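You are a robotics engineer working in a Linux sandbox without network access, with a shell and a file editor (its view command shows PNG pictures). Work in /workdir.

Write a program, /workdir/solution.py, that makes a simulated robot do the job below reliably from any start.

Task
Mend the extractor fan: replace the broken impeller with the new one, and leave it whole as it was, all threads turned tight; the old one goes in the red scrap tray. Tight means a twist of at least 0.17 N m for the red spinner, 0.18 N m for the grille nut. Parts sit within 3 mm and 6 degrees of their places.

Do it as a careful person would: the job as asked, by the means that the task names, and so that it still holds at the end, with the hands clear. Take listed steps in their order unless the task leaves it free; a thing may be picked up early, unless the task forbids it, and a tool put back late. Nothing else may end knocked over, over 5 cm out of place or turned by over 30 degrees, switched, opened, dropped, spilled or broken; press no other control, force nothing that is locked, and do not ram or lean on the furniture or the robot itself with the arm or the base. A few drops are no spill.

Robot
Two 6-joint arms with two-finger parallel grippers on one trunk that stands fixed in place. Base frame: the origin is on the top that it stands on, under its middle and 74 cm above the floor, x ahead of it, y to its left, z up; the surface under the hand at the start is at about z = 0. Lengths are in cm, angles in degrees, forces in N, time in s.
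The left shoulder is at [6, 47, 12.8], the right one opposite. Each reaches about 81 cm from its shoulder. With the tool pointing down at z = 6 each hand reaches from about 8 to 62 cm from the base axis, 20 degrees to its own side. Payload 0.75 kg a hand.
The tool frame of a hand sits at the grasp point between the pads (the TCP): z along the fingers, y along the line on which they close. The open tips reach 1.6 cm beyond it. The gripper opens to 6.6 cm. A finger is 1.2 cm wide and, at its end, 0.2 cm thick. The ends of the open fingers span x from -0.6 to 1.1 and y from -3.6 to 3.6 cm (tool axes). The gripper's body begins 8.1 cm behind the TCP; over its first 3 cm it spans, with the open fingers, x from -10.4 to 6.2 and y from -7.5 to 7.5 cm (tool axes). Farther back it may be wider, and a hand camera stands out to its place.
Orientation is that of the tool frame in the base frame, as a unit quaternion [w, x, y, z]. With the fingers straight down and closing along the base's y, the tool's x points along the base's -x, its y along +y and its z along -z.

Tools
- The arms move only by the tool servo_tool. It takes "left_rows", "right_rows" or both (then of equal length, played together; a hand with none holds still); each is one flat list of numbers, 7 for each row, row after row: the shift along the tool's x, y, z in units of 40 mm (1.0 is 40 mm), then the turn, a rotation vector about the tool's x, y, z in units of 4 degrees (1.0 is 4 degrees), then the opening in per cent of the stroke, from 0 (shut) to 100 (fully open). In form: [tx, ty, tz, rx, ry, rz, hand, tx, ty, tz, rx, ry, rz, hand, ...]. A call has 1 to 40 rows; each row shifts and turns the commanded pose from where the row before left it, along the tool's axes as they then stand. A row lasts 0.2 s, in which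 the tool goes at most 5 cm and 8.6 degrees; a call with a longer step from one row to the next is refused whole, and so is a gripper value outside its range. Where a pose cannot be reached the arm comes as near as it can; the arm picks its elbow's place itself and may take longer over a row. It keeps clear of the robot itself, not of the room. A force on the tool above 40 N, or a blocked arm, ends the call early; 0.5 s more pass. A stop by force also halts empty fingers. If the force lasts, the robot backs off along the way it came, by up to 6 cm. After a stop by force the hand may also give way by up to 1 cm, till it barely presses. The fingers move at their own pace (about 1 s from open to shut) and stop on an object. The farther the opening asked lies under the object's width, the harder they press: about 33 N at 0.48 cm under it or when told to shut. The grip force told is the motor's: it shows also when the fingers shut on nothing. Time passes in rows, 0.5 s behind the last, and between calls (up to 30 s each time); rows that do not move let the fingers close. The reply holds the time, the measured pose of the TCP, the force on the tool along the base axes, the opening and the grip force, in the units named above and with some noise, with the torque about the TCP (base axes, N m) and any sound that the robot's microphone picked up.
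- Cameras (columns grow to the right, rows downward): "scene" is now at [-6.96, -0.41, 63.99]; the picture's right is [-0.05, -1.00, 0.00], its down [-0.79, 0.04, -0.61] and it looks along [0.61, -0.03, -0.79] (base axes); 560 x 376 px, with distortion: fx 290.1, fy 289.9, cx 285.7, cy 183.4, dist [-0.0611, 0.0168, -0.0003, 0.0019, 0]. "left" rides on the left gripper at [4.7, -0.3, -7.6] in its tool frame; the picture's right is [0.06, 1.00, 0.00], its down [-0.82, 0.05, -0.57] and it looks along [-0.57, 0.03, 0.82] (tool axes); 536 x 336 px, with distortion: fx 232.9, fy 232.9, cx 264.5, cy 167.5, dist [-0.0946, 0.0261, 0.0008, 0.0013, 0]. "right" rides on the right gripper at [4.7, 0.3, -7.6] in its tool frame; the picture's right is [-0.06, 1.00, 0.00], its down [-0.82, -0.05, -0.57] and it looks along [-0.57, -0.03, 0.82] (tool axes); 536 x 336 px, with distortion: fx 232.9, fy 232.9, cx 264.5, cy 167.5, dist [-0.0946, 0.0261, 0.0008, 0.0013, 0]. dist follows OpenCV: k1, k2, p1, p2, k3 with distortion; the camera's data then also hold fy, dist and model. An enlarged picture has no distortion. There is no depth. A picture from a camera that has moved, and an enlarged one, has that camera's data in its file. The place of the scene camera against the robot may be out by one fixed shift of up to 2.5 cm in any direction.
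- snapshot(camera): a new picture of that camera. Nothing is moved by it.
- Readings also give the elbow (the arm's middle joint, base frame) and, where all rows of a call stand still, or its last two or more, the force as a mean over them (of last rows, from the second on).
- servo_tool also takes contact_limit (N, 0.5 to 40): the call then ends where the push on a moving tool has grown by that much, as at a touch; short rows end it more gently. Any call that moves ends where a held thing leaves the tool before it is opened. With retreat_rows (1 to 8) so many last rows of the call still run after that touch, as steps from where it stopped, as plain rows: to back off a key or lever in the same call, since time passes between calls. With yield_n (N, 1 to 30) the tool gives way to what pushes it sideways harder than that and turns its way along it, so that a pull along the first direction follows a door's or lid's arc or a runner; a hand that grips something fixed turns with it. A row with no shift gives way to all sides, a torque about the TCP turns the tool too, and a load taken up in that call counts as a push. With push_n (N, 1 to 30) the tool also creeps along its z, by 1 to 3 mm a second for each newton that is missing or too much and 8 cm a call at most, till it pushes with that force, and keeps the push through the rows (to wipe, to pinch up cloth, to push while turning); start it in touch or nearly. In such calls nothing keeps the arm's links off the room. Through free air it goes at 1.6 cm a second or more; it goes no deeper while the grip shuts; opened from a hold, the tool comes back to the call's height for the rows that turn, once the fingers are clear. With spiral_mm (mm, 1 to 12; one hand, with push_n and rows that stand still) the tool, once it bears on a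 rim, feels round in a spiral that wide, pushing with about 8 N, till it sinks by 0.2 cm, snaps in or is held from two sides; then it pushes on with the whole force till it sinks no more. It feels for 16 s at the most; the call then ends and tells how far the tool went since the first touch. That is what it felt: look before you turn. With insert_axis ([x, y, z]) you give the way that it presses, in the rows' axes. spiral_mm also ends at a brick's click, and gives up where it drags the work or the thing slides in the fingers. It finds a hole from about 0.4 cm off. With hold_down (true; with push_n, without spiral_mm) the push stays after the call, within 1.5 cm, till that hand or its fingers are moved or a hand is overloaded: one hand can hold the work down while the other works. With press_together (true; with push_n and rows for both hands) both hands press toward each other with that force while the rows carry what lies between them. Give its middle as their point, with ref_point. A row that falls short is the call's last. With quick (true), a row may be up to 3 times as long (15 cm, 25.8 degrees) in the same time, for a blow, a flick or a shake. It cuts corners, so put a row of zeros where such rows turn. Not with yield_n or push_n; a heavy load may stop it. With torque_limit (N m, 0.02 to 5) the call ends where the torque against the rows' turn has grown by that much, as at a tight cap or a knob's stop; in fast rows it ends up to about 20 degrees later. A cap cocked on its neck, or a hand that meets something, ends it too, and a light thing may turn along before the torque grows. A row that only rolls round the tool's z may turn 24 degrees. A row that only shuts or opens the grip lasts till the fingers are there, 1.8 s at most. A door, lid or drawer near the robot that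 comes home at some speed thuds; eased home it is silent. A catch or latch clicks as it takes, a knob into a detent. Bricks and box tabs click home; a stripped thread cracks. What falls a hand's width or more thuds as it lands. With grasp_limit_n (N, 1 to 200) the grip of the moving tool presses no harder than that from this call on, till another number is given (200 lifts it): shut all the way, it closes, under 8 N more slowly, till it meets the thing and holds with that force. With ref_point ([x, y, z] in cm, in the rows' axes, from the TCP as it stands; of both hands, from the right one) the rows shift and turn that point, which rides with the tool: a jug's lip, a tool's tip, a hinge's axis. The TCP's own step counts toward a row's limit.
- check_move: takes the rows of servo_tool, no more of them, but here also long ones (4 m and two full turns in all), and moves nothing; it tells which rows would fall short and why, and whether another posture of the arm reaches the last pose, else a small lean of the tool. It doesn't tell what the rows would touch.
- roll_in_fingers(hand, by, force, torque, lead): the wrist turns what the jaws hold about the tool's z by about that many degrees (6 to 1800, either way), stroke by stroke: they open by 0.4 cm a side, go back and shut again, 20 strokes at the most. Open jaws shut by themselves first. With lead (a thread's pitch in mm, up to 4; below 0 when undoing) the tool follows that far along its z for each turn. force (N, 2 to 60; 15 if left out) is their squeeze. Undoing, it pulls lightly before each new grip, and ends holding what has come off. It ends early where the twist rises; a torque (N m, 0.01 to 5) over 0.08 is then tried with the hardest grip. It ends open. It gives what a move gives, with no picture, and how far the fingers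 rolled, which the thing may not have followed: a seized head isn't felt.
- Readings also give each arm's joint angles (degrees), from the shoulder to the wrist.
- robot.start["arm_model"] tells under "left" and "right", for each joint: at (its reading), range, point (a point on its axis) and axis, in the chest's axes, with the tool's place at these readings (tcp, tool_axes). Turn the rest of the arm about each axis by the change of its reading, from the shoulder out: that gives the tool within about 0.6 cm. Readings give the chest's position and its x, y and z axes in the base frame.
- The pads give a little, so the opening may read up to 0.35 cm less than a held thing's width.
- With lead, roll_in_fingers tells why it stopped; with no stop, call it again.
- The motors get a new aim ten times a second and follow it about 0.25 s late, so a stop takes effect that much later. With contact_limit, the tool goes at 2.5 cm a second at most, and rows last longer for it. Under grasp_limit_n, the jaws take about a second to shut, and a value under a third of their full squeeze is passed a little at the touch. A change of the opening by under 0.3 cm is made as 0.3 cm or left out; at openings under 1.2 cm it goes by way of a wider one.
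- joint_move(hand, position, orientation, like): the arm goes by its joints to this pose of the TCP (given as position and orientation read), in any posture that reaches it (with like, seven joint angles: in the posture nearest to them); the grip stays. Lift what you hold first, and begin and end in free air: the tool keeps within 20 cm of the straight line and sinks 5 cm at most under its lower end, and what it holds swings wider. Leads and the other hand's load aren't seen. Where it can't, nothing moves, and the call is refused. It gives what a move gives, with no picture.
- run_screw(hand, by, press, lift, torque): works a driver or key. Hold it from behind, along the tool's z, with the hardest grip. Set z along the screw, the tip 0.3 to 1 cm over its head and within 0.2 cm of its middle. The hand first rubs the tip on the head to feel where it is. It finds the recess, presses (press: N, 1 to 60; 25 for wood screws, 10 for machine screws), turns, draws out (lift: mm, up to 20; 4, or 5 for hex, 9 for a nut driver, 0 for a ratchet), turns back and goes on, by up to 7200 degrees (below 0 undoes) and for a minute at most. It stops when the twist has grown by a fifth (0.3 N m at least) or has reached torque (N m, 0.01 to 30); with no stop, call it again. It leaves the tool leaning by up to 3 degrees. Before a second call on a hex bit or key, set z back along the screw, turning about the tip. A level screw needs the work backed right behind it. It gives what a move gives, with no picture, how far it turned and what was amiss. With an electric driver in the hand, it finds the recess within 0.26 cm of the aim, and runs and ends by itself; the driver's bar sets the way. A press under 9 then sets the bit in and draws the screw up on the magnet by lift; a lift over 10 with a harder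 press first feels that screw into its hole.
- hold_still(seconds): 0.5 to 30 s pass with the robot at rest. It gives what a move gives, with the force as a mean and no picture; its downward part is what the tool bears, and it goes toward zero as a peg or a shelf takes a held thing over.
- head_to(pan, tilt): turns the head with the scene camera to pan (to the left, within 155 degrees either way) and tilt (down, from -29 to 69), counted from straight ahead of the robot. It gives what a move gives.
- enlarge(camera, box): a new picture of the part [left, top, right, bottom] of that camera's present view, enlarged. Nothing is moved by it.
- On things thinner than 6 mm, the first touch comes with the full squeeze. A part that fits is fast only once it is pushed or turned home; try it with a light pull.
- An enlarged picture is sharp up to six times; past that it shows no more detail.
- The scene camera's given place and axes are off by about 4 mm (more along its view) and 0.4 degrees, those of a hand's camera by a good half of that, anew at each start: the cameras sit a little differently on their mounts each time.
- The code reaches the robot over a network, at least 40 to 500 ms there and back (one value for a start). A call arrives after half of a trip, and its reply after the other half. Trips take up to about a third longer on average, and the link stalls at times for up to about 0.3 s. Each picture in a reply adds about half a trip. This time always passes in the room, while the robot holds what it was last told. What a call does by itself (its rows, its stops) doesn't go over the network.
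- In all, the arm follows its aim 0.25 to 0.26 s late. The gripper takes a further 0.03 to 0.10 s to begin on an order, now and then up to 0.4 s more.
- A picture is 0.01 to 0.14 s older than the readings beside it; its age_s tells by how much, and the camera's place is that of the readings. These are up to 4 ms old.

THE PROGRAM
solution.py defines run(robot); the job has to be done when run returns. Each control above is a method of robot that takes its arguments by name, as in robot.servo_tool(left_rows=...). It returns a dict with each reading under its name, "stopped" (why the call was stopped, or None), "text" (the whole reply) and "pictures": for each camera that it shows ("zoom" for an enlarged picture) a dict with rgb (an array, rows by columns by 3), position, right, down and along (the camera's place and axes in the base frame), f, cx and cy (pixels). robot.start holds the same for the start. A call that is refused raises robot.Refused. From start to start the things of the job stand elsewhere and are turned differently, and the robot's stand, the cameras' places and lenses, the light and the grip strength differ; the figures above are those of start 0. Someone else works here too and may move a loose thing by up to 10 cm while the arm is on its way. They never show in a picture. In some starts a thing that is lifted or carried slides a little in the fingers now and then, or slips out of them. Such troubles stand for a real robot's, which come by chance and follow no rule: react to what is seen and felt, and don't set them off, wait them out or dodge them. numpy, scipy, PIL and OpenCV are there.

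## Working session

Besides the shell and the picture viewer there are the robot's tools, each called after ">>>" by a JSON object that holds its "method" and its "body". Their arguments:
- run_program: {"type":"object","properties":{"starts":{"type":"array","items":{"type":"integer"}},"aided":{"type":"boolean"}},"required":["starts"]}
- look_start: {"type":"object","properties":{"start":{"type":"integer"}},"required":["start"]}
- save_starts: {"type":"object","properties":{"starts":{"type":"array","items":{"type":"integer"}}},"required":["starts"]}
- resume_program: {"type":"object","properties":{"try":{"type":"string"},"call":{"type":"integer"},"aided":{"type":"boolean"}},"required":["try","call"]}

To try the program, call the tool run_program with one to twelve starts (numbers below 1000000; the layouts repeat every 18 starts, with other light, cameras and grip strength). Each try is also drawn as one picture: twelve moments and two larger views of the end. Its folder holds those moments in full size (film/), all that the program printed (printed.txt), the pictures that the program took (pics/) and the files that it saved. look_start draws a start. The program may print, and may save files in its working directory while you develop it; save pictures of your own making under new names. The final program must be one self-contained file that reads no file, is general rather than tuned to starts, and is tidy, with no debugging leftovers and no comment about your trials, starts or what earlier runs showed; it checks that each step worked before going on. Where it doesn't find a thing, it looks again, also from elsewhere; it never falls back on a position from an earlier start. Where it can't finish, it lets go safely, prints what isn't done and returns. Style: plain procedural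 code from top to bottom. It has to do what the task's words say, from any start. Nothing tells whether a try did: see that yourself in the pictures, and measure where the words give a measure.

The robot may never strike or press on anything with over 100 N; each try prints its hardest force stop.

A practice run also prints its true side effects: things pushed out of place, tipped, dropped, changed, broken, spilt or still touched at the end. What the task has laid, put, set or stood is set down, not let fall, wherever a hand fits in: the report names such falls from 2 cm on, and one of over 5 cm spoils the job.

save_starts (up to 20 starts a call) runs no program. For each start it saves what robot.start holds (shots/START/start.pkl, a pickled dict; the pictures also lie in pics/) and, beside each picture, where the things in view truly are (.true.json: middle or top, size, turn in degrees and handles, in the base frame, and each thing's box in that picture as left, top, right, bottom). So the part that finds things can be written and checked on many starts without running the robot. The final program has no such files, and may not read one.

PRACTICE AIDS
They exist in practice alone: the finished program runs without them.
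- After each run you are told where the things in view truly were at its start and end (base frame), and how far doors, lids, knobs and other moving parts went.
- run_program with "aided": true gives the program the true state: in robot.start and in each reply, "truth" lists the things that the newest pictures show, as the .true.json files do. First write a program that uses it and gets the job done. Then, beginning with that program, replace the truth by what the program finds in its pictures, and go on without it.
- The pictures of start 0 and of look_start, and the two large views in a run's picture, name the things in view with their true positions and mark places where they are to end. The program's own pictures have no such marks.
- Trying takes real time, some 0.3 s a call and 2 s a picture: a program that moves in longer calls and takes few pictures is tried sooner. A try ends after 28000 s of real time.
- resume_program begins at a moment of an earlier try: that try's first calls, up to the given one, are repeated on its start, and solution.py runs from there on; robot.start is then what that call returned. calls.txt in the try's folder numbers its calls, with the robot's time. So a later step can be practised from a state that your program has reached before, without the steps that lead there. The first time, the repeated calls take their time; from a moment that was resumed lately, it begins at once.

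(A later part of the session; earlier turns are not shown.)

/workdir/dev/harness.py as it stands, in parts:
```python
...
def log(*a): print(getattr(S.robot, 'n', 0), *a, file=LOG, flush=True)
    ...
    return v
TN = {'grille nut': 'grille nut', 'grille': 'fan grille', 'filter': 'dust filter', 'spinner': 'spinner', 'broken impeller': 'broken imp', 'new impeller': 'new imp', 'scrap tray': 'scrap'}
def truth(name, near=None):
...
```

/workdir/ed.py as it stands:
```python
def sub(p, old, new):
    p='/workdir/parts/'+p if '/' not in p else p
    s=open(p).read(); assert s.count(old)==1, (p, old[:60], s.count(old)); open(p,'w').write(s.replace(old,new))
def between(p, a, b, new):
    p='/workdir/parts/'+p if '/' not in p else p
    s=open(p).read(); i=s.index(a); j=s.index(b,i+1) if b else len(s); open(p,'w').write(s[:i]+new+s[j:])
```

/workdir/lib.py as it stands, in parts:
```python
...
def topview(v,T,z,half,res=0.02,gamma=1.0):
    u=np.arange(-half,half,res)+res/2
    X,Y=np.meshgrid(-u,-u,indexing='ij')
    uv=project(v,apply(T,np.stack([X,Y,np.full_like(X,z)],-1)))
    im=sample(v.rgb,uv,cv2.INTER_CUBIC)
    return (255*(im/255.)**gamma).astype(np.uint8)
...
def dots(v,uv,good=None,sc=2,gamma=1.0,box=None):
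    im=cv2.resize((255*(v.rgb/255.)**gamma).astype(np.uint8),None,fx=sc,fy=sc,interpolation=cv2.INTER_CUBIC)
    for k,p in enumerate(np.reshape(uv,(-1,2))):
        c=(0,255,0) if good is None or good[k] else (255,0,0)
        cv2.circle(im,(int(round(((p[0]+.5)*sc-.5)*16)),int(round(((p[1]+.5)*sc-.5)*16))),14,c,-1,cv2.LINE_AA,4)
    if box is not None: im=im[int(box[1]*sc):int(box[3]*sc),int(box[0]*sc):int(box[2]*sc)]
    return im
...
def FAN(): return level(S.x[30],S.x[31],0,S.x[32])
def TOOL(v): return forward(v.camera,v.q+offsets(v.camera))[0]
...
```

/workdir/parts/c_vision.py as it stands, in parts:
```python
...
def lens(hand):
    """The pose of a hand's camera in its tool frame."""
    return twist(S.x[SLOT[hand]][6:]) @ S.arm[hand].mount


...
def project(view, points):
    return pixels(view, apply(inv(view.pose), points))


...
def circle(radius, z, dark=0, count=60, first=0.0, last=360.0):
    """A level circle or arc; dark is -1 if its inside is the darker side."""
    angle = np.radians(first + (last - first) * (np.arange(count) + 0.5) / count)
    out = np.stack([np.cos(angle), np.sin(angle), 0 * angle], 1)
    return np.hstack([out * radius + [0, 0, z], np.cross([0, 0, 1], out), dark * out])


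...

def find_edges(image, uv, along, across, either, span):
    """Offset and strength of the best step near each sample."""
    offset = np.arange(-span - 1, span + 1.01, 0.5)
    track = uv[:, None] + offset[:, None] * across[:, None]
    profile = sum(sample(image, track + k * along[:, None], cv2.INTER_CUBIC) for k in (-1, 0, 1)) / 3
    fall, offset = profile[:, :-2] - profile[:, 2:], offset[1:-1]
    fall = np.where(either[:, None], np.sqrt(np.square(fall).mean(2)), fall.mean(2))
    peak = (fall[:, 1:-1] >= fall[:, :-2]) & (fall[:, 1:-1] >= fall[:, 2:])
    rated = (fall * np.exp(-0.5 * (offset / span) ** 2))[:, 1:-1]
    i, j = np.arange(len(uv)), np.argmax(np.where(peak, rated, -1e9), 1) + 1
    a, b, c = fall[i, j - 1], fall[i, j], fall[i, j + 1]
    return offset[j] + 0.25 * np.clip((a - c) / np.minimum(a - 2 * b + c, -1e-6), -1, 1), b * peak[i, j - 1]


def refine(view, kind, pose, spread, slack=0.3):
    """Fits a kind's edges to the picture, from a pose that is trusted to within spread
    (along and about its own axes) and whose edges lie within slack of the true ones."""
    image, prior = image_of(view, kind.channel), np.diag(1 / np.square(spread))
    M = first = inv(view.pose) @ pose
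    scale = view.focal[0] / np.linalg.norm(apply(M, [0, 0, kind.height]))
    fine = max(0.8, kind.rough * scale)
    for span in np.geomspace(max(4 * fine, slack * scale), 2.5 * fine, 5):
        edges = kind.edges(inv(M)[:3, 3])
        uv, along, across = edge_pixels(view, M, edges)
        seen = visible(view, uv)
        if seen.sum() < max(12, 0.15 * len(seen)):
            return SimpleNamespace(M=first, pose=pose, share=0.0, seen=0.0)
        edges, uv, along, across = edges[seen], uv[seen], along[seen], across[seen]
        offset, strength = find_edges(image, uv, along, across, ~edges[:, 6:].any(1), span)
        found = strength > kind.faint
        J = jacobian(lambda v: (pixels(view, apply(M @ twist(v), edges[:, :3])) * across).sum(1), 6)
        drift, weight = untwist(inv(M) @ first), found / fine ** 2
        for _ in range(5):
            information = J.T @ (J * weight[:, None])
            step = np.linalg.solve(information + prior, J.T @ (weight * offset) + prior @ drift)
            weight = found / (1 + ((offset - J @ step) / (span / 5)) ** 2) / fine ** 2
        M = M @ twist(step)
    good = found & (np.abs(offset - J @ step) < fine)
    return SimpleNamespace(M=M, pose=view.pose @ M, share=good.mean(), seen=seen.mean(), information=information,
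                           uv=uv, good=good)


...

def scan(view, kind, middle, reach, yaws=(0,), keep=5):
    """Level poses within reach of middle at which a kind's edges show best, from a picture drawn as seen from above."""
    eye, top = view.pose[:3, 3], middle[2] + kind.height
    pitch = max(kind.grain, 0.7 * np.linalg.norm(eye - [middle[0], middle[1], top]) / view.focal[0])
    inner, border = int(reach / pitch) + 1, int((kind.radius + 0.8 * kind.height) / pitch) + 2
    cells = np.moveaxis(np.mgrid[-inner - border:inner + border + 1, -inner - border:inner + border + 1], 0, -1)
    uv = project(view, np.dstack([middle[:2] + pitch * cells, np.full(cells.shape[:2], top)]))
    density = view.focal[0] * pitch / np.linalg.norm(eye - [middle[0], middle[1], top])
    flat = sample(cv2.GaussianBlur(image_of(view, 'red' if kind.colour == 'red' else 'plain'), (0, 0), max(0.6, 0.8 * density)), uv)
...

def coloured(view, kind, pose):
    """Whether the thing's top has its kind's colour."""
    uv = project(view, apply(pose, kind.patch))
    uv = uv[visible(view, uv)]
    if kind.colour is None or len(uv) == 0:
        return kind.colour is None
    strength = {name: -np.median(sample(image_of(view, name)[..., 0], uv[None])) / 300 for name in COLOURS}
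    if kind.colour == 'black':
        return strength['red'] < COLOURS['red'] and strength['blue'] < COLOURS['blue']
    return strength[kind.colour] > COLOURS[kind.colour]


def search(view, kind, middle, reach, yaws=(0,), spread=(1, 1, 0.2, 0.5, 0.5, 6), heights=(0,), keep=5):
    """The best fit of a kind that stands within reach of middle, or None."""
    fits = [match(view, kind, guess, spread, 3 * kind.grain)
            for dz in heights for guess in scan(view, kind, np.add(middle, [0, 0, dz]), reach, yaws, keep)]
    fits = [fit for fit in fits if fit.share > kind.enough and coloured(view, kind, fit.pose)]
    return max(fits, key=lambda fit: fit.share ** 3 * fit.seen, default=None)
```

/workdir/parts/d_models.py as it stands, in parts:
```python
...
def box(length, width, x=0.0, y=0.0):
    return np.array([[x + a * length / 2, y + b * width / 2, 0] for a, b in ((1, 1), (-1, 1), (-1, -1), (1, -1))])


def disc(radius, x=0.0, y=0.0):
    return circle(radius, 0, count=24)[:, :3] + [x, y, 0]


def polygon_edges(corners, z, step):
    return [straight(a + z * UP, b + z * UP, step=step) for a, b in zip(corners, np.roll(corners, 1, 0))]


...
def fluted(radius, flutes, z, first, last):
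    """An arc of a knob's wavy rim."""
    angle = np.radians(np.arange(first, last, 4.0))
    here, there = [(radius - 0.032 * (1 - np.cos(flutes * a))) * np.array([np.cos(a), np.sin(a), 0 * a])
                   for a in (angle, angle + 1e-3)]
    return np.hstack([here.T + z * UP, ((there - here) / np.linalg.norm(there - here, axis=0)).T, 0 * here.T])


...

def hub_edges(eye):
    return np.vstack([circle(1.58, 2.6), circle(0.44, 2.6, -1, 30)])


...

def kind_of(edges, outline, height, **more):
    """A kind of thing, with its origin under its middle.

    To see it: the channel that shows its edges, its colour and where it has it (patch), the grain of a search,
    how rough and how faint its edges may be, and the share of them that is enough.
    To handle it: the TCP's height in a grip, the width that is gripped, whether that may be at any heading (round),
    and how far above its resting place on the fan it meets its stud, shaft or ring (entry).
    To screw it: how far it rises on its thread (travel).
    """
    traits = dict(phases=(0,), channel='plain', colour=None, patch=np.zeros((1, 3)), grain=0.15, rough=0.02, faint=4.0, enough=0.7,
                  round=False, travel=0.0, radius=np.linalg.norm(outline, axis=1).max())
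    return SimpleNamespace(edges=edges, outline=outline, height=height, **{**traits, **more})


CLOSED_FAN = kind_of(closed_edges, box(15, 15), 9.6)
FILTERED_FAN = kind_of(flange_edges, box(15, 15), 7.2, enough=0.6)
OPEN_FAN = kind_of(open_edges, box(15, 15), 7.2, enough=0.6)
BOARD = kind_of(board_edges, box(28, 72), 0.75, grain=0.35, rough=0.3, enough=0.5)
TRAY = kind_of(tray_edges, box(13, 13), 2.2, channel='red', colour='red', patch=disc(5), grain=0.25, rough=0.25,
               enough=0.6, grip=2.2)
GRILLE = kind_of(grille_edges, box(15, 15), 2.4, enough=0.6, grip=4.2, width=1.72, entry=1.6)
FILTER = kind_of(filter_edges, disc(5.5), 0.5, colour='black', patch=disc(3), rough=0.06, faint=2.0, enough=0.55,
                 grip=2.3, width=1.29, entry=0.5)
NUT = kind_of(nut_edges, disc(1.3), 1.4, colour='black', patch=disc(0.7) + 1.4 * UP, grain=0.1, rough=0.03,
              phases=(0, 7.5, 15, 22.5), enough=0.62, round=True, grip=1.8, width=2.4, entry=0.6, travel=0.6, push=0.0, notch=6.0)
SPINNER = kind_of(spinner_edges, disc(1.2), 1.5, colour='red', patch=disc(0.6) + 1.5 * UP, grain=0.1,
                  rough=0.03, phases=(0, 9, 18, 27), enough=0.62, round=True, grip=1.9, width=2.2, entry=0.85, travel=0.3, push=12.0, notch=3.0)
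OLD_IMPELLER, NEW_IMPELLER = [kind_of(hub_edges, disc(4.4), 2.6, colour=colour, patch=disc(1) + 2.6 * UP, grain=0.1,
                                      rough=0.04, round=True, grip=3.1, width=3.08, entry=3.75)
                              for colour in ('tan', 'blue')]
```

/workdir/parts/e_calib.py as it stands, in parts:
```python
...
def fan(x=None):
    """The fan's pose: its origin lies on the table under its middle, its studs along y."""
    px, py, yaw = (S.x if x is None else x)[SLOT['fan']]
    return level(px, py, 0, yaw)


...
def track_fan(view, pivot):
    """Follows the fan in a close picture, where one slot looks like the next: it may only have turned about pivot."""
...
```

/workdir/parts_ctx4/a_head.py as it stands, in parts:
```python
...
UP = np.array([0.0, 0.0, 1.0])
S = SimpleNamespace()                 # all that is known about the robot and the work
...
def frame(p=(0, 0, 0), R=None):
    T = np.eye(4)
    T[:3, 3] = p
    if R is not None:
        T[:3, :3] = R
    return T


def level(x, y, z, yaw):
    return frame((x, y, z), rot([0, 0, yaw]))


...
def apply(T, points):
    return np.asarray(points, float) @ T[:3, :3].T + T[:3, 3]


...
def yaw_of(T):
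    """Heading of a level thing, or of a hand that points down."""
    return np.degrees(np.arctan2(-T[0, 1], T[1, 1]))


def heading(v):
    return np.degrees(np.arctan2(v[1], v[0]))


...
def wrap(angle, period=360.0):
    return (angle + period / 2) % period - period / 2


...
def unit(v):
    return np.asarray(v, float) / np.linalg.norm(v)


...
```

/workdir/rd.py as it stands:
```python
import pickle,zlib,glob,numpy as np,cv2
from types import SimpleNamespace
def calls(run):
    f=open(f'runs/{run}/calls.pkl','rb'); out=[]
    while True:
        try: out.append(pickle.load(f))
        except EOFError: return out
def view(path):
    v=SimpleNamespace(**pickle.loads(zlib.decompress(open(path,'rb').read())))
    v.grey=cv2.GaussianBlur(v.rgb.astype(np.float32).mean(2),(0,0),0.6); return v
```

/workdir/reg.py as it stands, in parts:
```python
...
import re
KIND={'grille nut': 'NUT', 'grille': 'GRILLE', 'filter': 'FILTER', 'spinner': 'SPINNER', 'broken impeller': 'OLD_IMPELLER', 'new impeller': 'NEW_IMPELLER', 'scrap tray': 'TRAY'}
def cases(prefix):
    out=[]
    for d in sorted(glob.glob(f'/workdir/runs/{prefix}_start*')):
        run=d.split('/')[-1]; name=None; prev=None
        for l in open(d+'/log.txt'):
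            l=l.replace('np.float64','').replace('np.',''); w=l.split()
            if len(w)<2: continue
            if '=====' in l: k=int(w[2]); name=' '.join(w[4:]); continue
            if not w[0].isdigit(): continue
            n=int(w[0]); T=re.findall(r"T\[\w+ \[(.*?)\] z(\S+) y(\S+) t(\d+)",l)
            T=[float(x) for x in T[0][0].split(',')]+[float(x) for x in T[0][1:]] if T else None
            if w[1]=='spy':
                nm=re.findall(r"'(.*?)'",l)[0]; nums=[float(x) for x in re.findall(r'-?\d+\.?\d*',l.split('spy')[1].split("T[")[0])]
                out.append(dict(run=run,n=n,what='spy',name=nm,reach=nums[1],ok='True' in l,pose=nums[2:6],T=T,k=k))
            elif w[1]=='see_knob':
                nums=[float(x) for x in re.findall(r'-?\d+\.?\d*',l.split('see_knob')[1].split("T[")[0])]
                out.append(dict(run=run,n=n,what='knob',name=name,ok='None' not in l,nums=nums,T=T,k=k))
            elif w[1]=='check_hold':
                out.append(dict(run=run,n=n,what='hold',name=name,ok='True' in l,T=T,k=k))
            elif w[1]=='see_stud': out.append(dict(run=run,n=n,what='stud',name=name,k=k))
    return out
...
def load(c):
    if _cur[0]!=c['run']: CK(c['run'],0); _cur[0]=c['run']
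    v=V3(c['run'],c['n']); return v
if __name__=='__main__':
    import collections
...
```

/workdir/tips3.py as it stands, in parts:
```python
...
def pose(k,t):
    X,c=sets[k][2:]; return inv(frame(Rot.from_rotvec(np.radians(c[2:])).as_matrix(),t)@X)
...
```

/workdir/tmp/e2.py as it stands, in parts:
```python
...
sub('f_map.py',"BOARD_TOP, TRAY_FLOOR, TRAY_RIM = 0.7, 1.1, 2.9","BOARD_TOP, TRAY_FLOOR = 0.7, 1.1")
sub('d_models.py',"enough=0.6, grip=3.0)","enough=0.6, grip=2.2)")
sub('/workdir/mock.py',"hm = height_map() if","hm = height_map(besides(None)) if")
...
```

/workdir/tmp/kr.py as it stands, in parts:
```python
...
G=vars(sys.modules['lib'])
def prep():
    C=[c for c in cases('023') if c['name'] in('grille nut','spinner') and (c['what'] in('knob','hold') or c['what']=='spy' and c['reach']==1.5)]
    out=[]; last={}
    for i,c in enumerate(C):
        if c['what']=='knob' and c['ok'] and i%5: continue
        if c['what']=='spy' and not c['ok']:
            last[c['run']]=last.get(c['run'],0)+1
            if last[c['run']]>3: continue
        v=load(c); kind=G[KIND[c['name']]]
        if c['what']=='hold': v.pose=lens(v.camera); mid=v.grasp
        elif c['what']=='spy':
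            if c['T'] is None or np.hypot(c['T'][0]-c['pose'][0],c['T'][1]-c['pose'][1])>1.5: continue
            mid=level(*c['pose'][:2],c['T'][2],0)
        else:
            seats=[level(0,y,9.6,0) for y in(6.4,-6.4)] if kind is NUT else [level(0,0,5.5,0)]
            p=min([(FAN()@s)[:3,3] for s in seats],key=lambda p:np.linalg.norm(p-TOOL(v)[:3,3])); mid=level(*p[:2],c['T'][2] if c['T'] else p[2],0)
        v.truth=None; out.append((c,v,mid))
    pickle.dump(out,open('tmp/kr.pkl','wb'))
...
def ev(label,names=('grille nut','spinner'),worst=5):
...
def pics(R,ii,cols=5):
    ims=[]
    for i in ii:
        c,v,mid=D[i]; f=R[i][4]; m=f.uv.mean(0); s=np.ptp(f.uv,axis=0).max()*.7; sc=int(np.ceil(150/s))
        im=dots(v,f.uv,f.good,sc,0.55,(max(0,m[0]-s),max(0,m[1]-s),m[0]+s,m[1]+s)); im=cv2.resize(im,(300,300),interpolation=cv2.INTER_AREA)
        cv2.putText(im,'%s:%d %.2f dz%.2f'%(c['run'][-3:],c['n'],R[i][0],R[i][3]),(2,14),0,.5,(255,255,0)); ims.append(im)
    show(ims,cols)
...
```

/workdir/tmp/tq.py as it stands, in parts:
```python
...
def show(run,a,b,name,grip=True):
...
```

View /workdir/tmp/a.png

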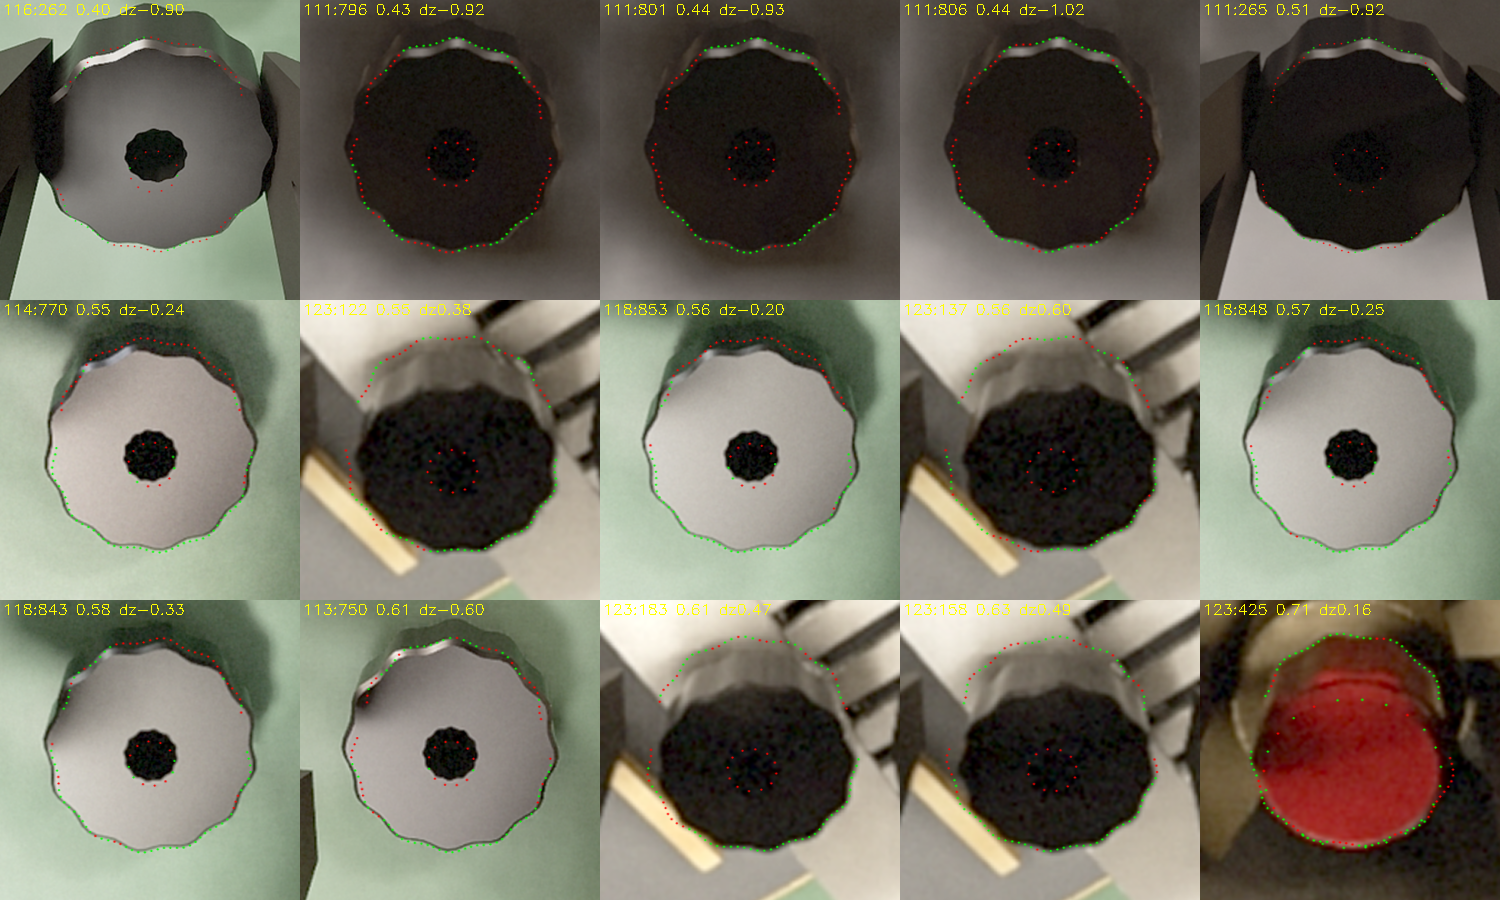

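```bash
cd /workdir && cat > tmp/kr2.py <<'EOF'
import sys; sys.path.insert(0,'tmp')
from kr import *
import lib
N=('grille nut',)
src=open('parts/c_vision.py').read()
def patch(old,new,a,b):
    s=src[src.index(a):src.index(b)]; assert old in s; exec(s.replace(old,new),G)
NUT.faint=2.0
ev('faint2',N)
patch("rated = (fall * np.exp","rated = (fall / (np.abs(fall) + 6) * np.exp",'def find_edges','def refine')
ev('+saturate',N)
old=NUT.edges
def e2(eye):
    f=heading(eye); return np.vstack([old(eye),fluted(1.28,12,1.38,f-75,f+75)])
NUT.edges=e2
ev('+neartop',N)
NUT.edges=old
def match(view, kind, pose, spread, slack):
    ray = unit(apply(pose, kind.height * UP) - view.pose[:3, 3]); lev=unit(ray-pose[:3,2]*(ray@pose[:3,2]))
    shifts=[ray*0,ray*.3,-ray*.3,lev*.25,-lev*.25]
    fits = [refine(view, kind, frame(by) @ pose @ level(0, 0, 0, phase), spread, slack) for phase in kind.phases for by in shifts]
    return max(fits, key=lambda fit: fit.share)
G['match']=match
R=ev('saturate+restarts',N)
pics(R,sorted([i for i in R if R[i][4]],key=lambda i:R[i][0])[:10])
EOF
OMP_NUM_THREADS=1 python3 tmp/kr2.py
```

```text
faint2
   grille  spy 22 share q [0.51 0.54 0.63 0.92] dz q [-0.92 -0.63  0.07  0.18  0.19] 111:801 118:848 118:853 113:750 118:843
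   grille  knob 79 share q [0.6  0.79 0.84 0.89] dz q [-0.12 -0.11 -0.    0.09  0.58] 123:137 123:122 123:158 123:316 123:183
   grille  hold 50 share q [0.42 0.83 0.86 0.91] dz q [-0.92 -0.1   0.    0.09  0.1 ] 116:262 111:265 123:1085 121:777 123:1050
+saturate
   grille  spy 22 share q [0.53 0.57 0.7  0.93] dz q [-0.95 -0.64  0.07  0.18  0.19] 111:801 118:853 118:848 113:750 118:843
   grille  knob 79 share q [0.73 0.81 0.85 0.9 ] dz q [-0.13 -0.1  -0.    0.07  0.1 ] 123:158 123:316 121:1074 121:243 123:183
   grille  hold 50 share q [0.47 0.83 0.87 0.91] dz q [-0.91 -0.1   0.01  0.09  0.1 ] 116:262 111:265 121:777 123:792 123:1050
+neartop
   grille  spy 22 share q [0.75 0.77 0.86 0.9 ] dz q [-0.09 -0.08  0.14  0.24  0.24] 111:801 111:796 111:806 118:843 116:1067
   grille  knob 79 share q [0.66 0.68 0.73 0.76] dz q [-0.13 -0.05  0.05  0.15  0.19] 123:824 111:74 117:751 123:962 111:197
   grille  hold 50 share q [0.29 0.8  0.85 0.89] dz q [-0.12 -0.08 -0.    0.08  0.35] 116:262 123:1085 117:953 123:1050 123:792
saturate+restarts
   grille  spy 22 share q [0.72 0.73 0.86 0.93] dz q [-0.08 -0.06  0.16  0.23  0.25] 111:801 111:796 111:806 124:705 118:853
   grille  knob 79 share q [0.73 0.81 0.85 0.9 ] dz q [-0.13 -0.1  -0.    0.07  0.1 ] 123:158 123:316 121:1074 121:243 123:183
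   grille  hold 50 share q [0.47 0.84 0.88 0.92] dz q [-0.91 -0.09  0.01  0.08  0.1 ] 116:262 111:265 123:792 123:1050 121:1019
```

```bash
cd /workdir && cat > tmp/e3.py <<'EOF'
from ed import *
sub('c_vision.py',"rated = (fall * np.exp(-0.5 * (offset / span) ** 2))[:, 1:-1]","rated = (fall / (np.abs(fall) + 6) * np.exp(-0.5 * (offset / span) ** 2))[:, 1:-1]")
between('c_vision.py','def match(view','def scan','''def match(view, kind, pose, spread, slack):
    """The same from several beginnings: a thing may be turned by a part of its pattern, and a knob's rims lie close together."""
    ray = unit(apply(pose, kind.height * UP) - view.pose[:3, 3])
    along = unit(ray - pose[:3, 2] * (ray @ pose[:3, 2]))
    shifts = [0 * ray] + ([0.3 * ray, -0.3 * ray, 0.25 * along, -0.25 * along] if kind.travel else [])
    fits = [refine(view, kind, frame(shift) @ pose @ level(0, 0, 0, phase), spread, slack)
            for phase in kind.phases for shift in shifts]
    return max(fits, key=lambda fit: fit.share)


''')
sub('d_models.py',"grain=0.1, rough=0.03,\n              phases=(0, 7.5","grain=0.1, rough=0.03, faint=2.0,\n              phases=(0, 7.5")
EOF
python3 tmp/e3.py
cat > tmp/hub.py <<'EOF'
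from reg import *
C=[c for c in cases('023') if 'impeller' in c['name'] and c['what']=='hold']
ims=[]
for c in [C[i] for i in (0,1,2,5,8,11,14,20)]:
    v=load(c); v.pose=lens(v.camera); kind=globals()[KIND[c['name']]]
    f=refine(v,kind,v.grasp,(.5,.5,.15,.5,.5,4),.3)
    im=topview(v,f.pose,2.6,2.0,0.0125,0.7)
    for r in (0.3,0.44,1.58): 
        for a in range(0,360,30): cv2.circle(im,(int(160+r/.0125*np.cos(np.radians(a))),int(160+r/.0125*np.sin(np.radians(a)))),1,(0,255,0),-1)
    cv2.putText(im,'%s:%d %.2f'%(c['run'][-3:],c['n'],f.share),(2,14),0,.5,(255,255,0)); ims.append(im)
show(ims,4)
EOF
python3 tmp/hub.py
```

```text
(no output)
```

View /workdir/tmp/a.png

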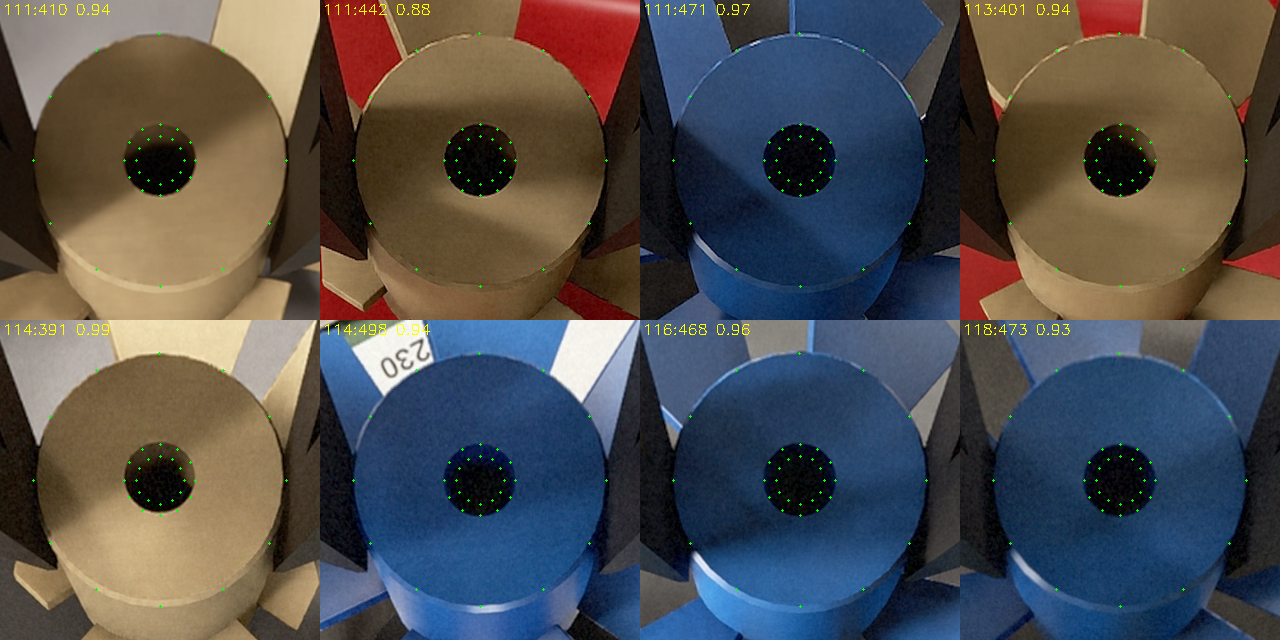

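```bash
cd /workdir && cat > tmp/far.py <<'EOF'
import reg, sys, pickle, os
from reg import *
from multiprocessing import Pool
G=vars(sys.modules['lib'])
def prep():
    out=[]; cnt={}
    for c in cases('023'):
        if c['what']!='spy' or c['reach']!=2.5 or c['name']=='scrap tray': continue
        key=(c['run'],c['name']); cnt[key]=cnt.get(key,0)+1
        if cnt[key]>4: continue
        v=load(c); T=c['T']
        if T is None: T=c['pose'][:3]+[0,0]
        c['T']=T; v.truth=[o for o in v.truth if 'centre' in o and TNM[c['name']] in o['name']]
        out.append((c,v))
    pickle.dump(out,open('tmp/far.pkl','wb'))
TNM={'grille nut': 'grille nut', 'grille': 'fan grille', 'filter': 'dust filter', 'spinner': 'spinner', 'broken impeller': 'broken imp', 'new impeller': 'new imp'}
if not os.path.exists('tmp/far.pkl'): prep()
D=pickle.load(open('tmp/far.pkl','rb'))
def one(i):
    c,v=D[i]; v.images={}; kind=G[KIND[c['name']]]; T=c['T']; mid=np.array(T[:3]); sp=(1,1,.2,1,1,6)
    yaws=[0] if kind.round else np.arange(-90,90,3)
    fits=[G['match'](v,kind,g,sp,3*kind.grain) for g in G['scan'](v,kind,mid,14,yaws,KEEP)]
    near=[mid[:2]]+[np.array(o['centre'][:2]) for o in v.truth]
    pos=[f for f in fits if np.linalg.norm(f.pose[:2,3]-mid[:2])<1.3 and G['coloured'](v,kind,f.pose)]
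    neg=[f for f in fits if min(np.linalg.norm(f.pose[:2,3]-p) for p in near)>=1.3 and G['coloured'](v,kind,f.pose)]
    p=max(pos,key=lambda f:f.share**3*f.seen,default=None); n=max(neg,key=lambda f:f.share,default=None)
    return (p.share if p else 0, n.share if n else 0, wrap(yaw_of(p.pose)-T[3]-(0 if kind is FILTER else 90),180) if p and not kind.round else 0, p, n)
KEEP=8
def ev(label,names=tuple(TNM)):
    idx=[i for i,d in enumerate(D) if d[0]['name'] in names]
    with Pool(2) as p: R=dict(zip(idx,p.map(one,idx,4)))
    print(label)
    for nm in names:
        ii=[i for i in idx if D[i][0]['name']==nm]; r=np.array([R[i][:3] for i in ii]); tag=lambda j:'%s:%d'%(D[ii[j]][0]['run'][-3:],D[ii[j]][0]['n'])
        print('  ',nm[:10],len(ii),'pos',np.sort(r[:,0])[:5],np.median(r[:,0]).round(2),[tag(j) for j in np.argsort(r[:,0])[:3]],'neg',np.sort(r[:,1])[::-1][:4],[tag(j) for j in np.argsort(-r[:,1])[:2]],'yaw',r[:,2].round(0) if nm in('filter',) else '')
    return R
src=open('parts/c_vision.py').read()
def patch(old,new,a,b):
    s=src[src.index(a):src.index(b)]; assert old in s; exec(s.replace(old,new),G)
if __name__=='__main__':
    ev('now')
    patch("max(0.8, kind","max(1.2, kind",'def refine','def match'); ev('1.2px')
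EOF
OMP_NUM_THREADS=1 timeout 570 python3 tmp/far.py
```

```text
now
   grille nut 23 pos [0.85 0.88 0.92 0.93 0.93] 0.97 ['123:774', '111:803', '118:845'] neg [0.76 0.7  0.68 0.67] ['121:757', '111:803'] yaw 
   grille 11 pos [1. 1. 1. 1. 1.] 1.0 ['111:738', '113:700', '114:726'] neg [0.82 0.81 0.75 0.75] ['117:632', '125:740'] yaw 
   filter 15 pos [0.77 0.79 0.8  0.84 0.84] 0.85 ['124:623', '113:658', '118:701'] neg [0. 0. 0. 0.] ['111:697', '113:658'] yaw [-0.  0.  1.  0.  1. -0.  1.  0.  0.  1.  0.  1. -0. -0. -1.]
   spinner 13 pos [0.83 0.88 0.88 0.9  0.9 ] 0.9 ['124:480', '123:547', '124:473'] neg [0.46 0.   0.   0.  ] ['113:489', '111:521'] yaw 
   broken imp 25 pos [0.   0.6  0.61 0.61 0.64] 0.79 ['116:419', '118:413', '118:411'] neg [0.84 0.46 0.39 0.39] ['116:419', '124:393'] yaw 
   new impell 20 pos [0.   0.73 0.74 0.74 0.74] 0.83 ['118:460', '125:464', '124:430'] neg [0.44 0.44 0.4  0.4 ] ['116:452', '116:483'] yaw 
1.2px
   grille nut 23 pos [0.91 0.93 0.94 0.95 0.95] 0.98 ['111:803', '111:808', '121:757'] neg [0.88 0.81 0.8  0.76] ['121:757', '117:685'] yaw 
   grille 11 pos [1. 1. 1. 1. 1.] 1.0 ['111:738', '113:700', '114:726'] neg [0.91 0.86 0.86 0.83] ['114:726', '125:740'] yaw 
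   filter 15 pos [0.87 0.89 0.89 0.9  0.9 ] 0.92 ['124:623', '118:701', '119:791'] neg [0. 0. 0. 0.] ['111:697', '113:658'] yaw [ 0.  0.  1.  0.  0. -1.  1. -0.  0.  0.  0.  1.  0. -1. -1.]
   spinner 13 pos [0.92 0.92 0.92 0.93 0.94] 0.94 ['116:530', '119:598', '123:547'] neg [0.56 0.   0.   0.  ] ['113:489', '111:521'] yaw 
   broken imp 25 pos [0.   0.81 0.86 0.87 0.87] 0.98 ['116:419', '118:409', '119:450'] neg [0.96 0.49 0.49 0.47] ['116:419', '119:452'] yaw 
   new impell 20 pos [0.   0.87 0.9  0.91 0.93] 0.99 ['118:460', '124:430', '125:464'] neg [0.53 0.53 0.48 0.48] ['116:452', '125:464'] yaw 
```

```bash
cd /workdir && cat > tmp/fil.py <<'EOF'
from reg import *
import lib
G=vars(lib)
src=open('parts/c_vision.py').read(); s=src[src.index('def refine'):src.index('def match')]; exec(s.replace("max(0.8, kind","max(1.2, kind"),G); refine=G['refine']
C=[c for c in cases('023') if c['name']=='filter' and c['what']=='spy' and c['ok']]
cnt={}; ims=[]
def tab(eye): return np.vstack(polygon_edges(box(2.6, 1.3), 1.87, 0.15))
for c in C:
    cnt[c['run']]=cnt.get(c['run'],0)+1
    if cnt[c['run']]>4: continue
    v=load(c); T=c['T']; r=[]
    for ph in (0,90):
        f=refine(v,FILTER,level(*c['pose'][:3],T[3]+ph),(1,1,.2,1,1,6),.45); r+=[f.share,f.good[-48:].mean()]
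        if c['run'].endswith('119') and c['n'] in(797,799) : m=f.uv.mean(0); ims.append(cv2.resize(dots(v,f.uv,f.good,4,.7,(m[0]-60,max(0,m[1]-60),m[0]+60,m[1]+60)),(400,400)))
    print(c['run'][-3:],c['n'],c['reach'],np.round(r,2),end=' | ')
show(ims,4)
EOF
python3 tmp/fil.py
```

```text
111 697 2.5 [0.97 1.   0.82 0.21] | 111 699 1.5 [0.88 0.88 0.67 0.21] | 113 658 2.5 [0.92 0.96 0.83 0.5 ] | 113 660 1.5 [0.87 0.9  0.74 0.44] | 114 685 2.5 [0.9  0.98 0.82 0.56] | 114 687 1.5 [0.76 0.69 0.7  0.6 ] | 116 685 2.5 [0.92 0.98 0.82 0.46] | 116 687 1.5 [0.89 0.96 0.74 0.38] | 117 598 2.5 [0.94 1.   0.82 0.33] | 117 600 1.5 [0.82 0.77 0.72 0.46] | 118 701 2.5 [0.89 0.96 0.82 0.62] | 118 703 1.5 [0.78 0.75 0.67 0.4 ] | 119 791 2.5 [0.89 0.96 0.82 0.6 ] | 119 797 14.0 [0.91 1.   0.76 0.62] | 119 799 1.5 [0.95 1.   0.75 0.29] | 119 811 2.5 [0.91 0.98 0.82 0.5 ] | 121 651 2.5 [0.98 1.   0.91 0.56] | 121 653 1.5 [0.88 0.92 0.74 0.4 ] | 123 690 2.5 [0.89 1.   0.74 0.25] | 123 692 1.5 [0.85 0.83 0.67 0.25] | 124 623 2.5 [0.86 1.   0.75 0.42] | 124 625 1.5 [0.82 0.75 0.79 0.52] | 125 695 2.5 [0.98 1.   0.87 0.46] | 125 701 14.0 [1.   1.   0.91 0.77] | 125 703 1.5 [0.88 0.81 0.71 0.4 ] | 
```

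View /workdir/tmp/a.png

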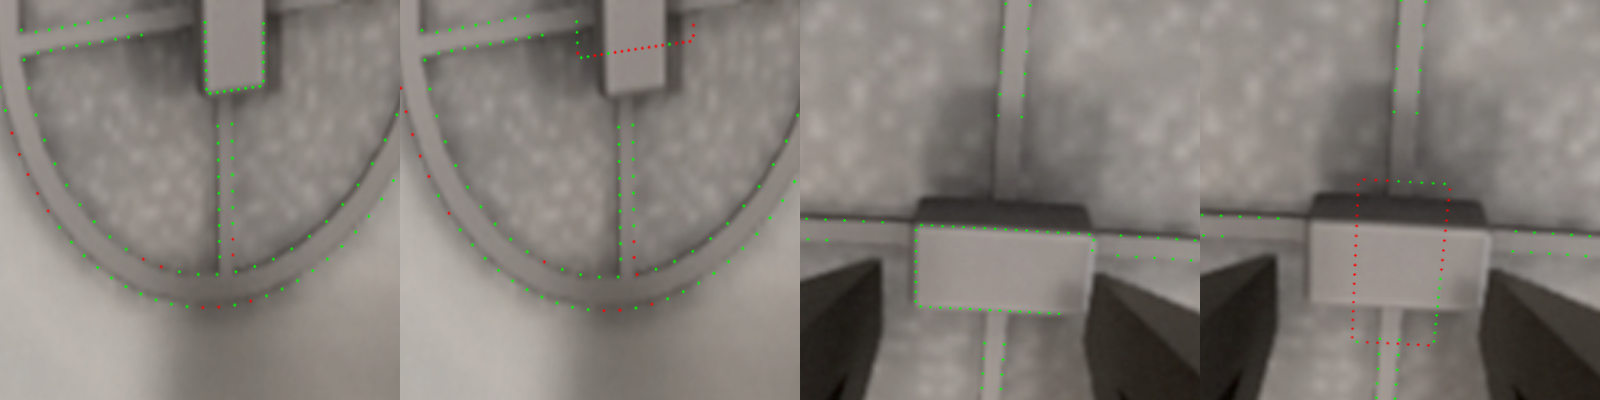

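```bash
cd /workdir && cat > tmp/e4.py <<'EOF'
from ed import *
sub('c_vision.py',"fine = max(0.8, kind.rough * scale)","fine = max(kind.blur, kind.rough * scale)")
sub('d_models.py',"polygon_edges(box(2.6, 1.3), 1.87, 0.15)","polygon_edges(box(2.6, 1.3), 1.87, 0.1)")
between('d_models.py','def kind_of(',None,'''def kind_of(edges, outline, height, **more):
    """A kind of thing, with its origin under its middle.

    To see it: the channel that shows its edges, its colour and where it has it (patch), the grain of a search,
    the turns that look alike (phases), how far its edges may be off (rough in cm, blur in pixels), how faint they may be,
    and the share of them that is enough where it is expected, or sure where it is not.
    To handle it: the TCP's height in a grip, the width that is gripped, whether that may be at any heading (round),
    and how far above its resting place on the fan it meets its stud, shaft or ring (entry).
    To screw it: how far it rises on its thread (travel), the push on it, and the step of its tightening (notch).
    """
    traits = dict(channel='plain', colour=None, patch=np.zeros((1, 3)), grain=0.15, phases=(0,), rough=0.02, blur=0.8,
                  faint=4.0, enough=0.7, sure=0.75, round=False, travel=0.0, radius=np.linalg.norm(outline, axis=1).max())
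    return SimpleNamespace(edges=edges, outline=outline, height=height, **{**traits, **more})


CLOSED_FAN = kind_of(closed_edges, box(15, 15), 9.6)
FILTERED_FAN = kind_of(flange_edges, box(15, 15), 7.2, enough=0.6)
OPEN_FAN = kind_of(open_edges, box(15, 15), 7.2, enough=0.6)
BOARD = kind_of(board_edges, box(28, 72), 0.75, grain=0.35, rough=0.3, enough=0.5)
TRAY = kind_of(tray_edges, box(13, 13), 2.2, channel='red', colour='red', patch=disc(5), grain=0.25, rough=0.25,
               enough=0.6, sure=0.6, grip=2.2)
GRILLE = kind_of(grille_edges, box(15, 15), 2.4, enough=0.6, sure=0.87, grip=4.2, width=1.72, entry=1.6)
FILTER = kind_of(filter_edges, disc(5.5), 0.5, colour='black', patch=disc(3), phases=(0, 90), rough=0.06, blur=1.2,
                 faint=2.0, enough=0.55, sure=0.68, grip=2.3, width=1.29, entry=0.5)
NUT = kind_of(nut_edges, disc(1.3), 1.4, colour='black', patch=disc(0.7) + 1.4 * UP, grain=0.1, phases=(0, 7.5, 15, 22.5),
              rough=0.03, faint=2.0, enough=0.62, sure=0.78, round=True, grip=1.8, width=2.4, entry=0.6,
              travel=0.6, push=0.0, notch=6.0)
SPINNER = kind_of(spinner_edges, disc(1.2), 1.5, colour='red', patch=disc(0.6) + 1.5 * UP, grain=0.1, phases=(0, 9, 18, 27),
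                  rough=0.03, enough=0.62, sure=0.68, round=True, grip=1.9, width=2.2, entry=0.85,
                  travel=0.3, push=12.0, notch=3.0)
OLD_IMPELLER, NEW_IMPELLER = [kind_of(hub_edges, disc(4.4), 2.6, colour=colour, patch=disc(1) + 2.6 * UP, grain=0.1,
                                      rough=0.04, blur=1.2, enough=0.65, sure=0.68, round=True, grip=3.1, width=3.08, entry=3.75)
                              for colour in ('tan', 'blue')]
''')
EOF
python3 tmp/e4.py
cat > tmp/stud.py <<'EOF'
from reg import *
C=[c for c in cases('023') if c['what']=='stud' and c['name']=='grille nut']
ims=[]; seen=set()
for c in C:
    if (c['run'],c['k']) in seen: continue
    seen.add((c['run'],c['k'])); v=load(c)
    p=min([(FAN()@level(0,y,9.6,0)) for y in(6.4,-6.4)],key=lambda p:np.linalg.norm((p-TOOL(v))[:3,3]))
    m=project(v,apply(p,[0,0,.6])); sc=v.focal[0]/np.linalg.norm(p[:3,3]-v.pose[:3,3]); h=1.1*sc
    uv=project(v,apply(p,np.vstack([circle(.195,1.2,count=8)[:,:3],circle(.3,0,count=8)[:,:3]])))
    im=cv2.resize(dots(v,uv,None,2,.8,(max(0,m[0]-h),max(0,m[1]-h),m[0]+h,m[1]+h)),(300,300),interpolation=cv2.INTER_AREA)
    cv2.putText(im,'%s:%d %d'%(c['run'][-3:],c['n'],sc),(2,14),0,.5,(255,0,0)); ims.append(im)
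show(ims[:15],5)
EOF
python3 tmp/stud.py
```

```text
(no output)
```

View /workdir/tmp/a.png

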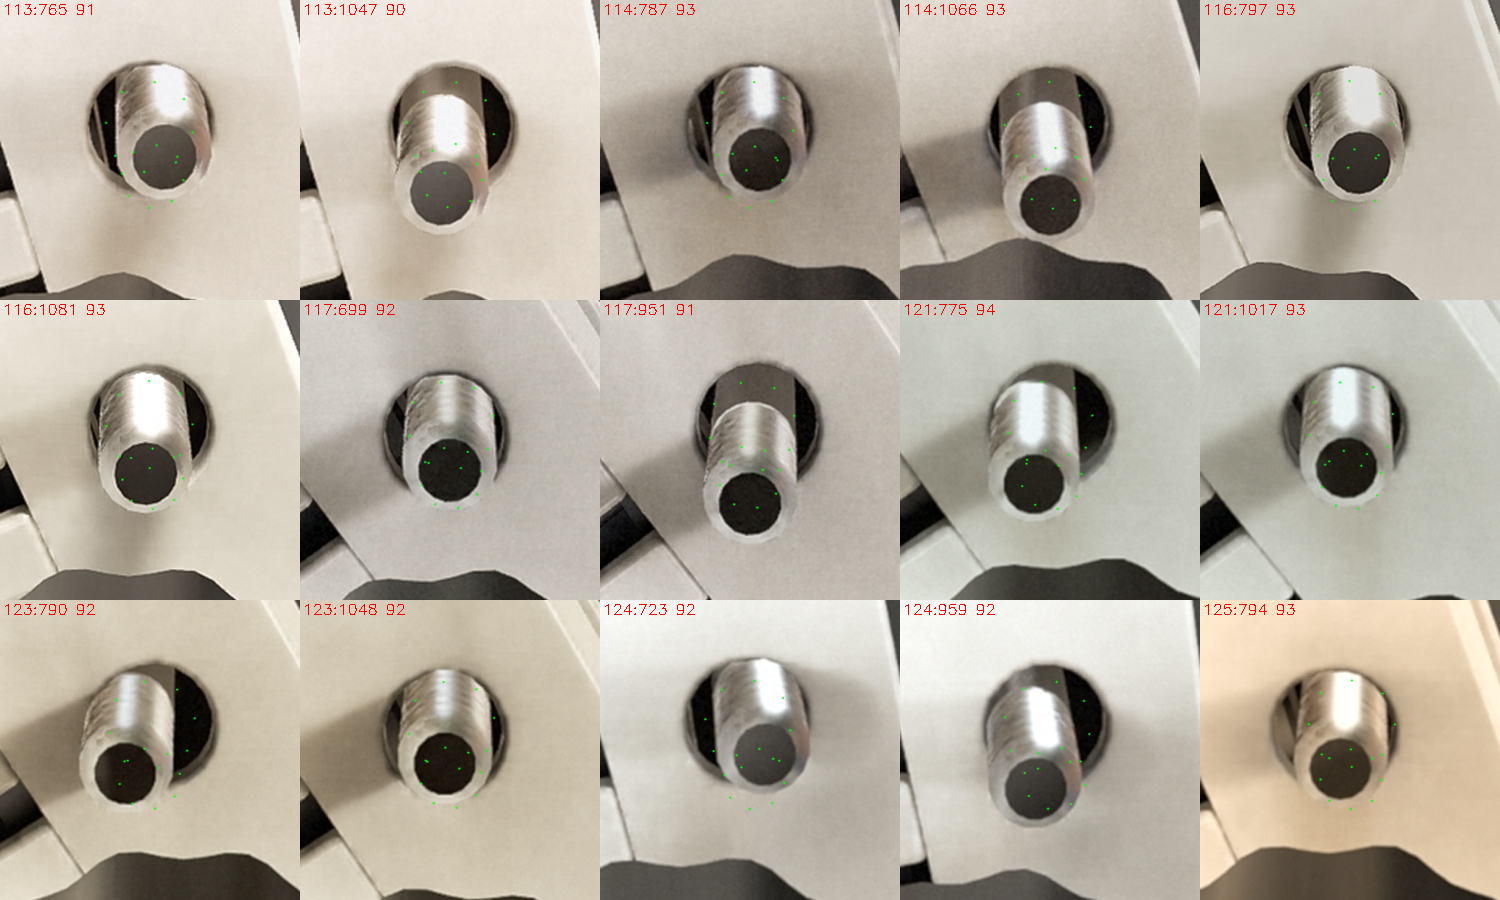

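```bash
cd /workdir && cat > tmp/e5.py <<'EOF'
from ed import *
sub('d_models.py','''def hub_edges(eye):''','''def stud_edges(eye):
    return np.vstack([circle(0.195, 1.2, count=40), circle(0.29, 1.1, count=12, first=heading(eye) + 100, last=heading(eye) + 260)])


def hub_edges(eye):''')
sub('d_models.py',"BOARD = kind_of(","STUD = kind_of(stud_edges, disc(0.3), 1.2, grain=0.02, rough=0.012)\nBOARD = kind_of(")
EOF
python3 tmp/e5.py
cat > tmp/stud2.py <<'EOF'
from reg import *
import re
C=[c for c in cases('023') if c['what']=='stud' and c['name']=='grille nut']
ims=[]
for c in C:
    v0=load(dict(c,n=c['n']-1)); S.grille.seated=True
    seat=min([level(0,y,9.6,0) for y in(6.4,-6.4)],key=lambda p:np.linalg.norm((FAN()@p-TOOL(v0))[:3,3]))
    h=track_fan(v0,apply(fan(),seat[:3,3])); p=h.pose@seat; old=(fan()@seat)[:3,3]
    v=load(c); STUD.enough=0
    f=search(v,STUD,p[:3,3],.35,spread=(1,1,.02,.05,.05,1),keep=3)
    L=[l for l in open(f"runs/{c['run']}/log.txt") if ' sink ' in l and int(l.split()[0])>c['n']][0]
    d=f.pose[:3,3]-old
    print(c['run'][-3:],c['n'],round(f.share,2),d,'|d|',np.hypot(*d[:2]).round(2),'left',re.findall(r'-?\d+\.?\d*',L.split('sink')[1].replace('float64',''))[1])
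    m=f.uv.mean(0); ims.append(cv2.resize(dots(v,f.uv,f.good,3,.8,(m[0]-45,m[1]-45,m[0]+45,m[1]+45)),(200,200),interpolation=cv2.INTER_AREA))
show(ims[:14],7)
EOF
python3 tmp/stud2.py
```

```text
113 765 0.96 [-0.09  0.1  -0.03] |d| 0.13 left 0.86
113 782 0.96 [-0.08  0.08 -0.07] |d| 0.11 left 0.86
113 801 0.9 [-0.08  0.07 -0.05] |d| 0.1 left 0.81
113 816 0.94 [-0.09  0.09 -0.04] |d| 0.13 left 0.25
113 1047 0.94 [ 0.11 -0.09 -0.07] |d| 0.14 left 0.24
114 787 0.9 [-0.09  0.08 -0.  ] |d| 0.12 left 0.2
114 1066 0.98 [ 0.16 -0.08 -0.02] |d| 0.18 left 0.19
116 797 0.98 [-0.07  0.06 -0.08] |d| 0.09 left 0.83
116 813 0.98 [-0.07  0.08 -0.06] |d| 0.11 left 0.86
116 827 0.94 [-0.07  0.07 -0.06] |d| 0.1 left 0.84
116 840 0.96 [-0.08  0.12 -0.05] |d| 0.14 left 0.23
116 1081 0.94 [-0.04 -0.03 -0.03] |d| 0.05 left 0.25
117 699 0.87 [-0.04  0.02 -0.03] |d| 0.04 left 0.82
117 714 0.88 [-0.04  0.02 -0.03] |d| 0.04 left 0.22
117 951 0.96 [ 0.14 -0.1  -0.02] |d| 0.17 left 0.85
117 971 0.94 [ 0.15 -0.11 -0.03] |d| 0.19 left 0.29
121 775 0.96 [-0.03 -0.12 -0.06] |d| 0.12 left 0.16
121 1017 0.96 [-0.07  0.09 -0.08] |d| 0.11 left 0.15
123 790 0.87 [-0.1  -0.12 -0.04] |d| 0.16 left 0.22
123 1048 0.92 [-0.09  0.01 -0.04] |d| 0.09 left 0.82
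123 1063 0.9 [-0.1   0.13 -0.02] |d| 0.17 left 0.83
123 1083 0.88 [-0.1   0.13 -0.04] |d| 0.16 left 0.82
123 1102 0.98 [-0.1   0.14 -0.04] |d| 0.17 left 0.22
124 723 0.98 [-0.14  0.09 -0.03] |d| 0.16 left 0.75
124 740 0.9 [-0.12  0.06 -0.02] |d| 0.13 left 0.17
124 959 1.0 [ 0.04 -0.13  0.01] |d| 0.13 left 0.17
125 794 0.85 [-0.1   0.13 -0.  ] |d| 0.16 left 0.17
125 1037 0.9 [ 0.13 -0.04 -0.01] |d| 0.14 left 0.19
```

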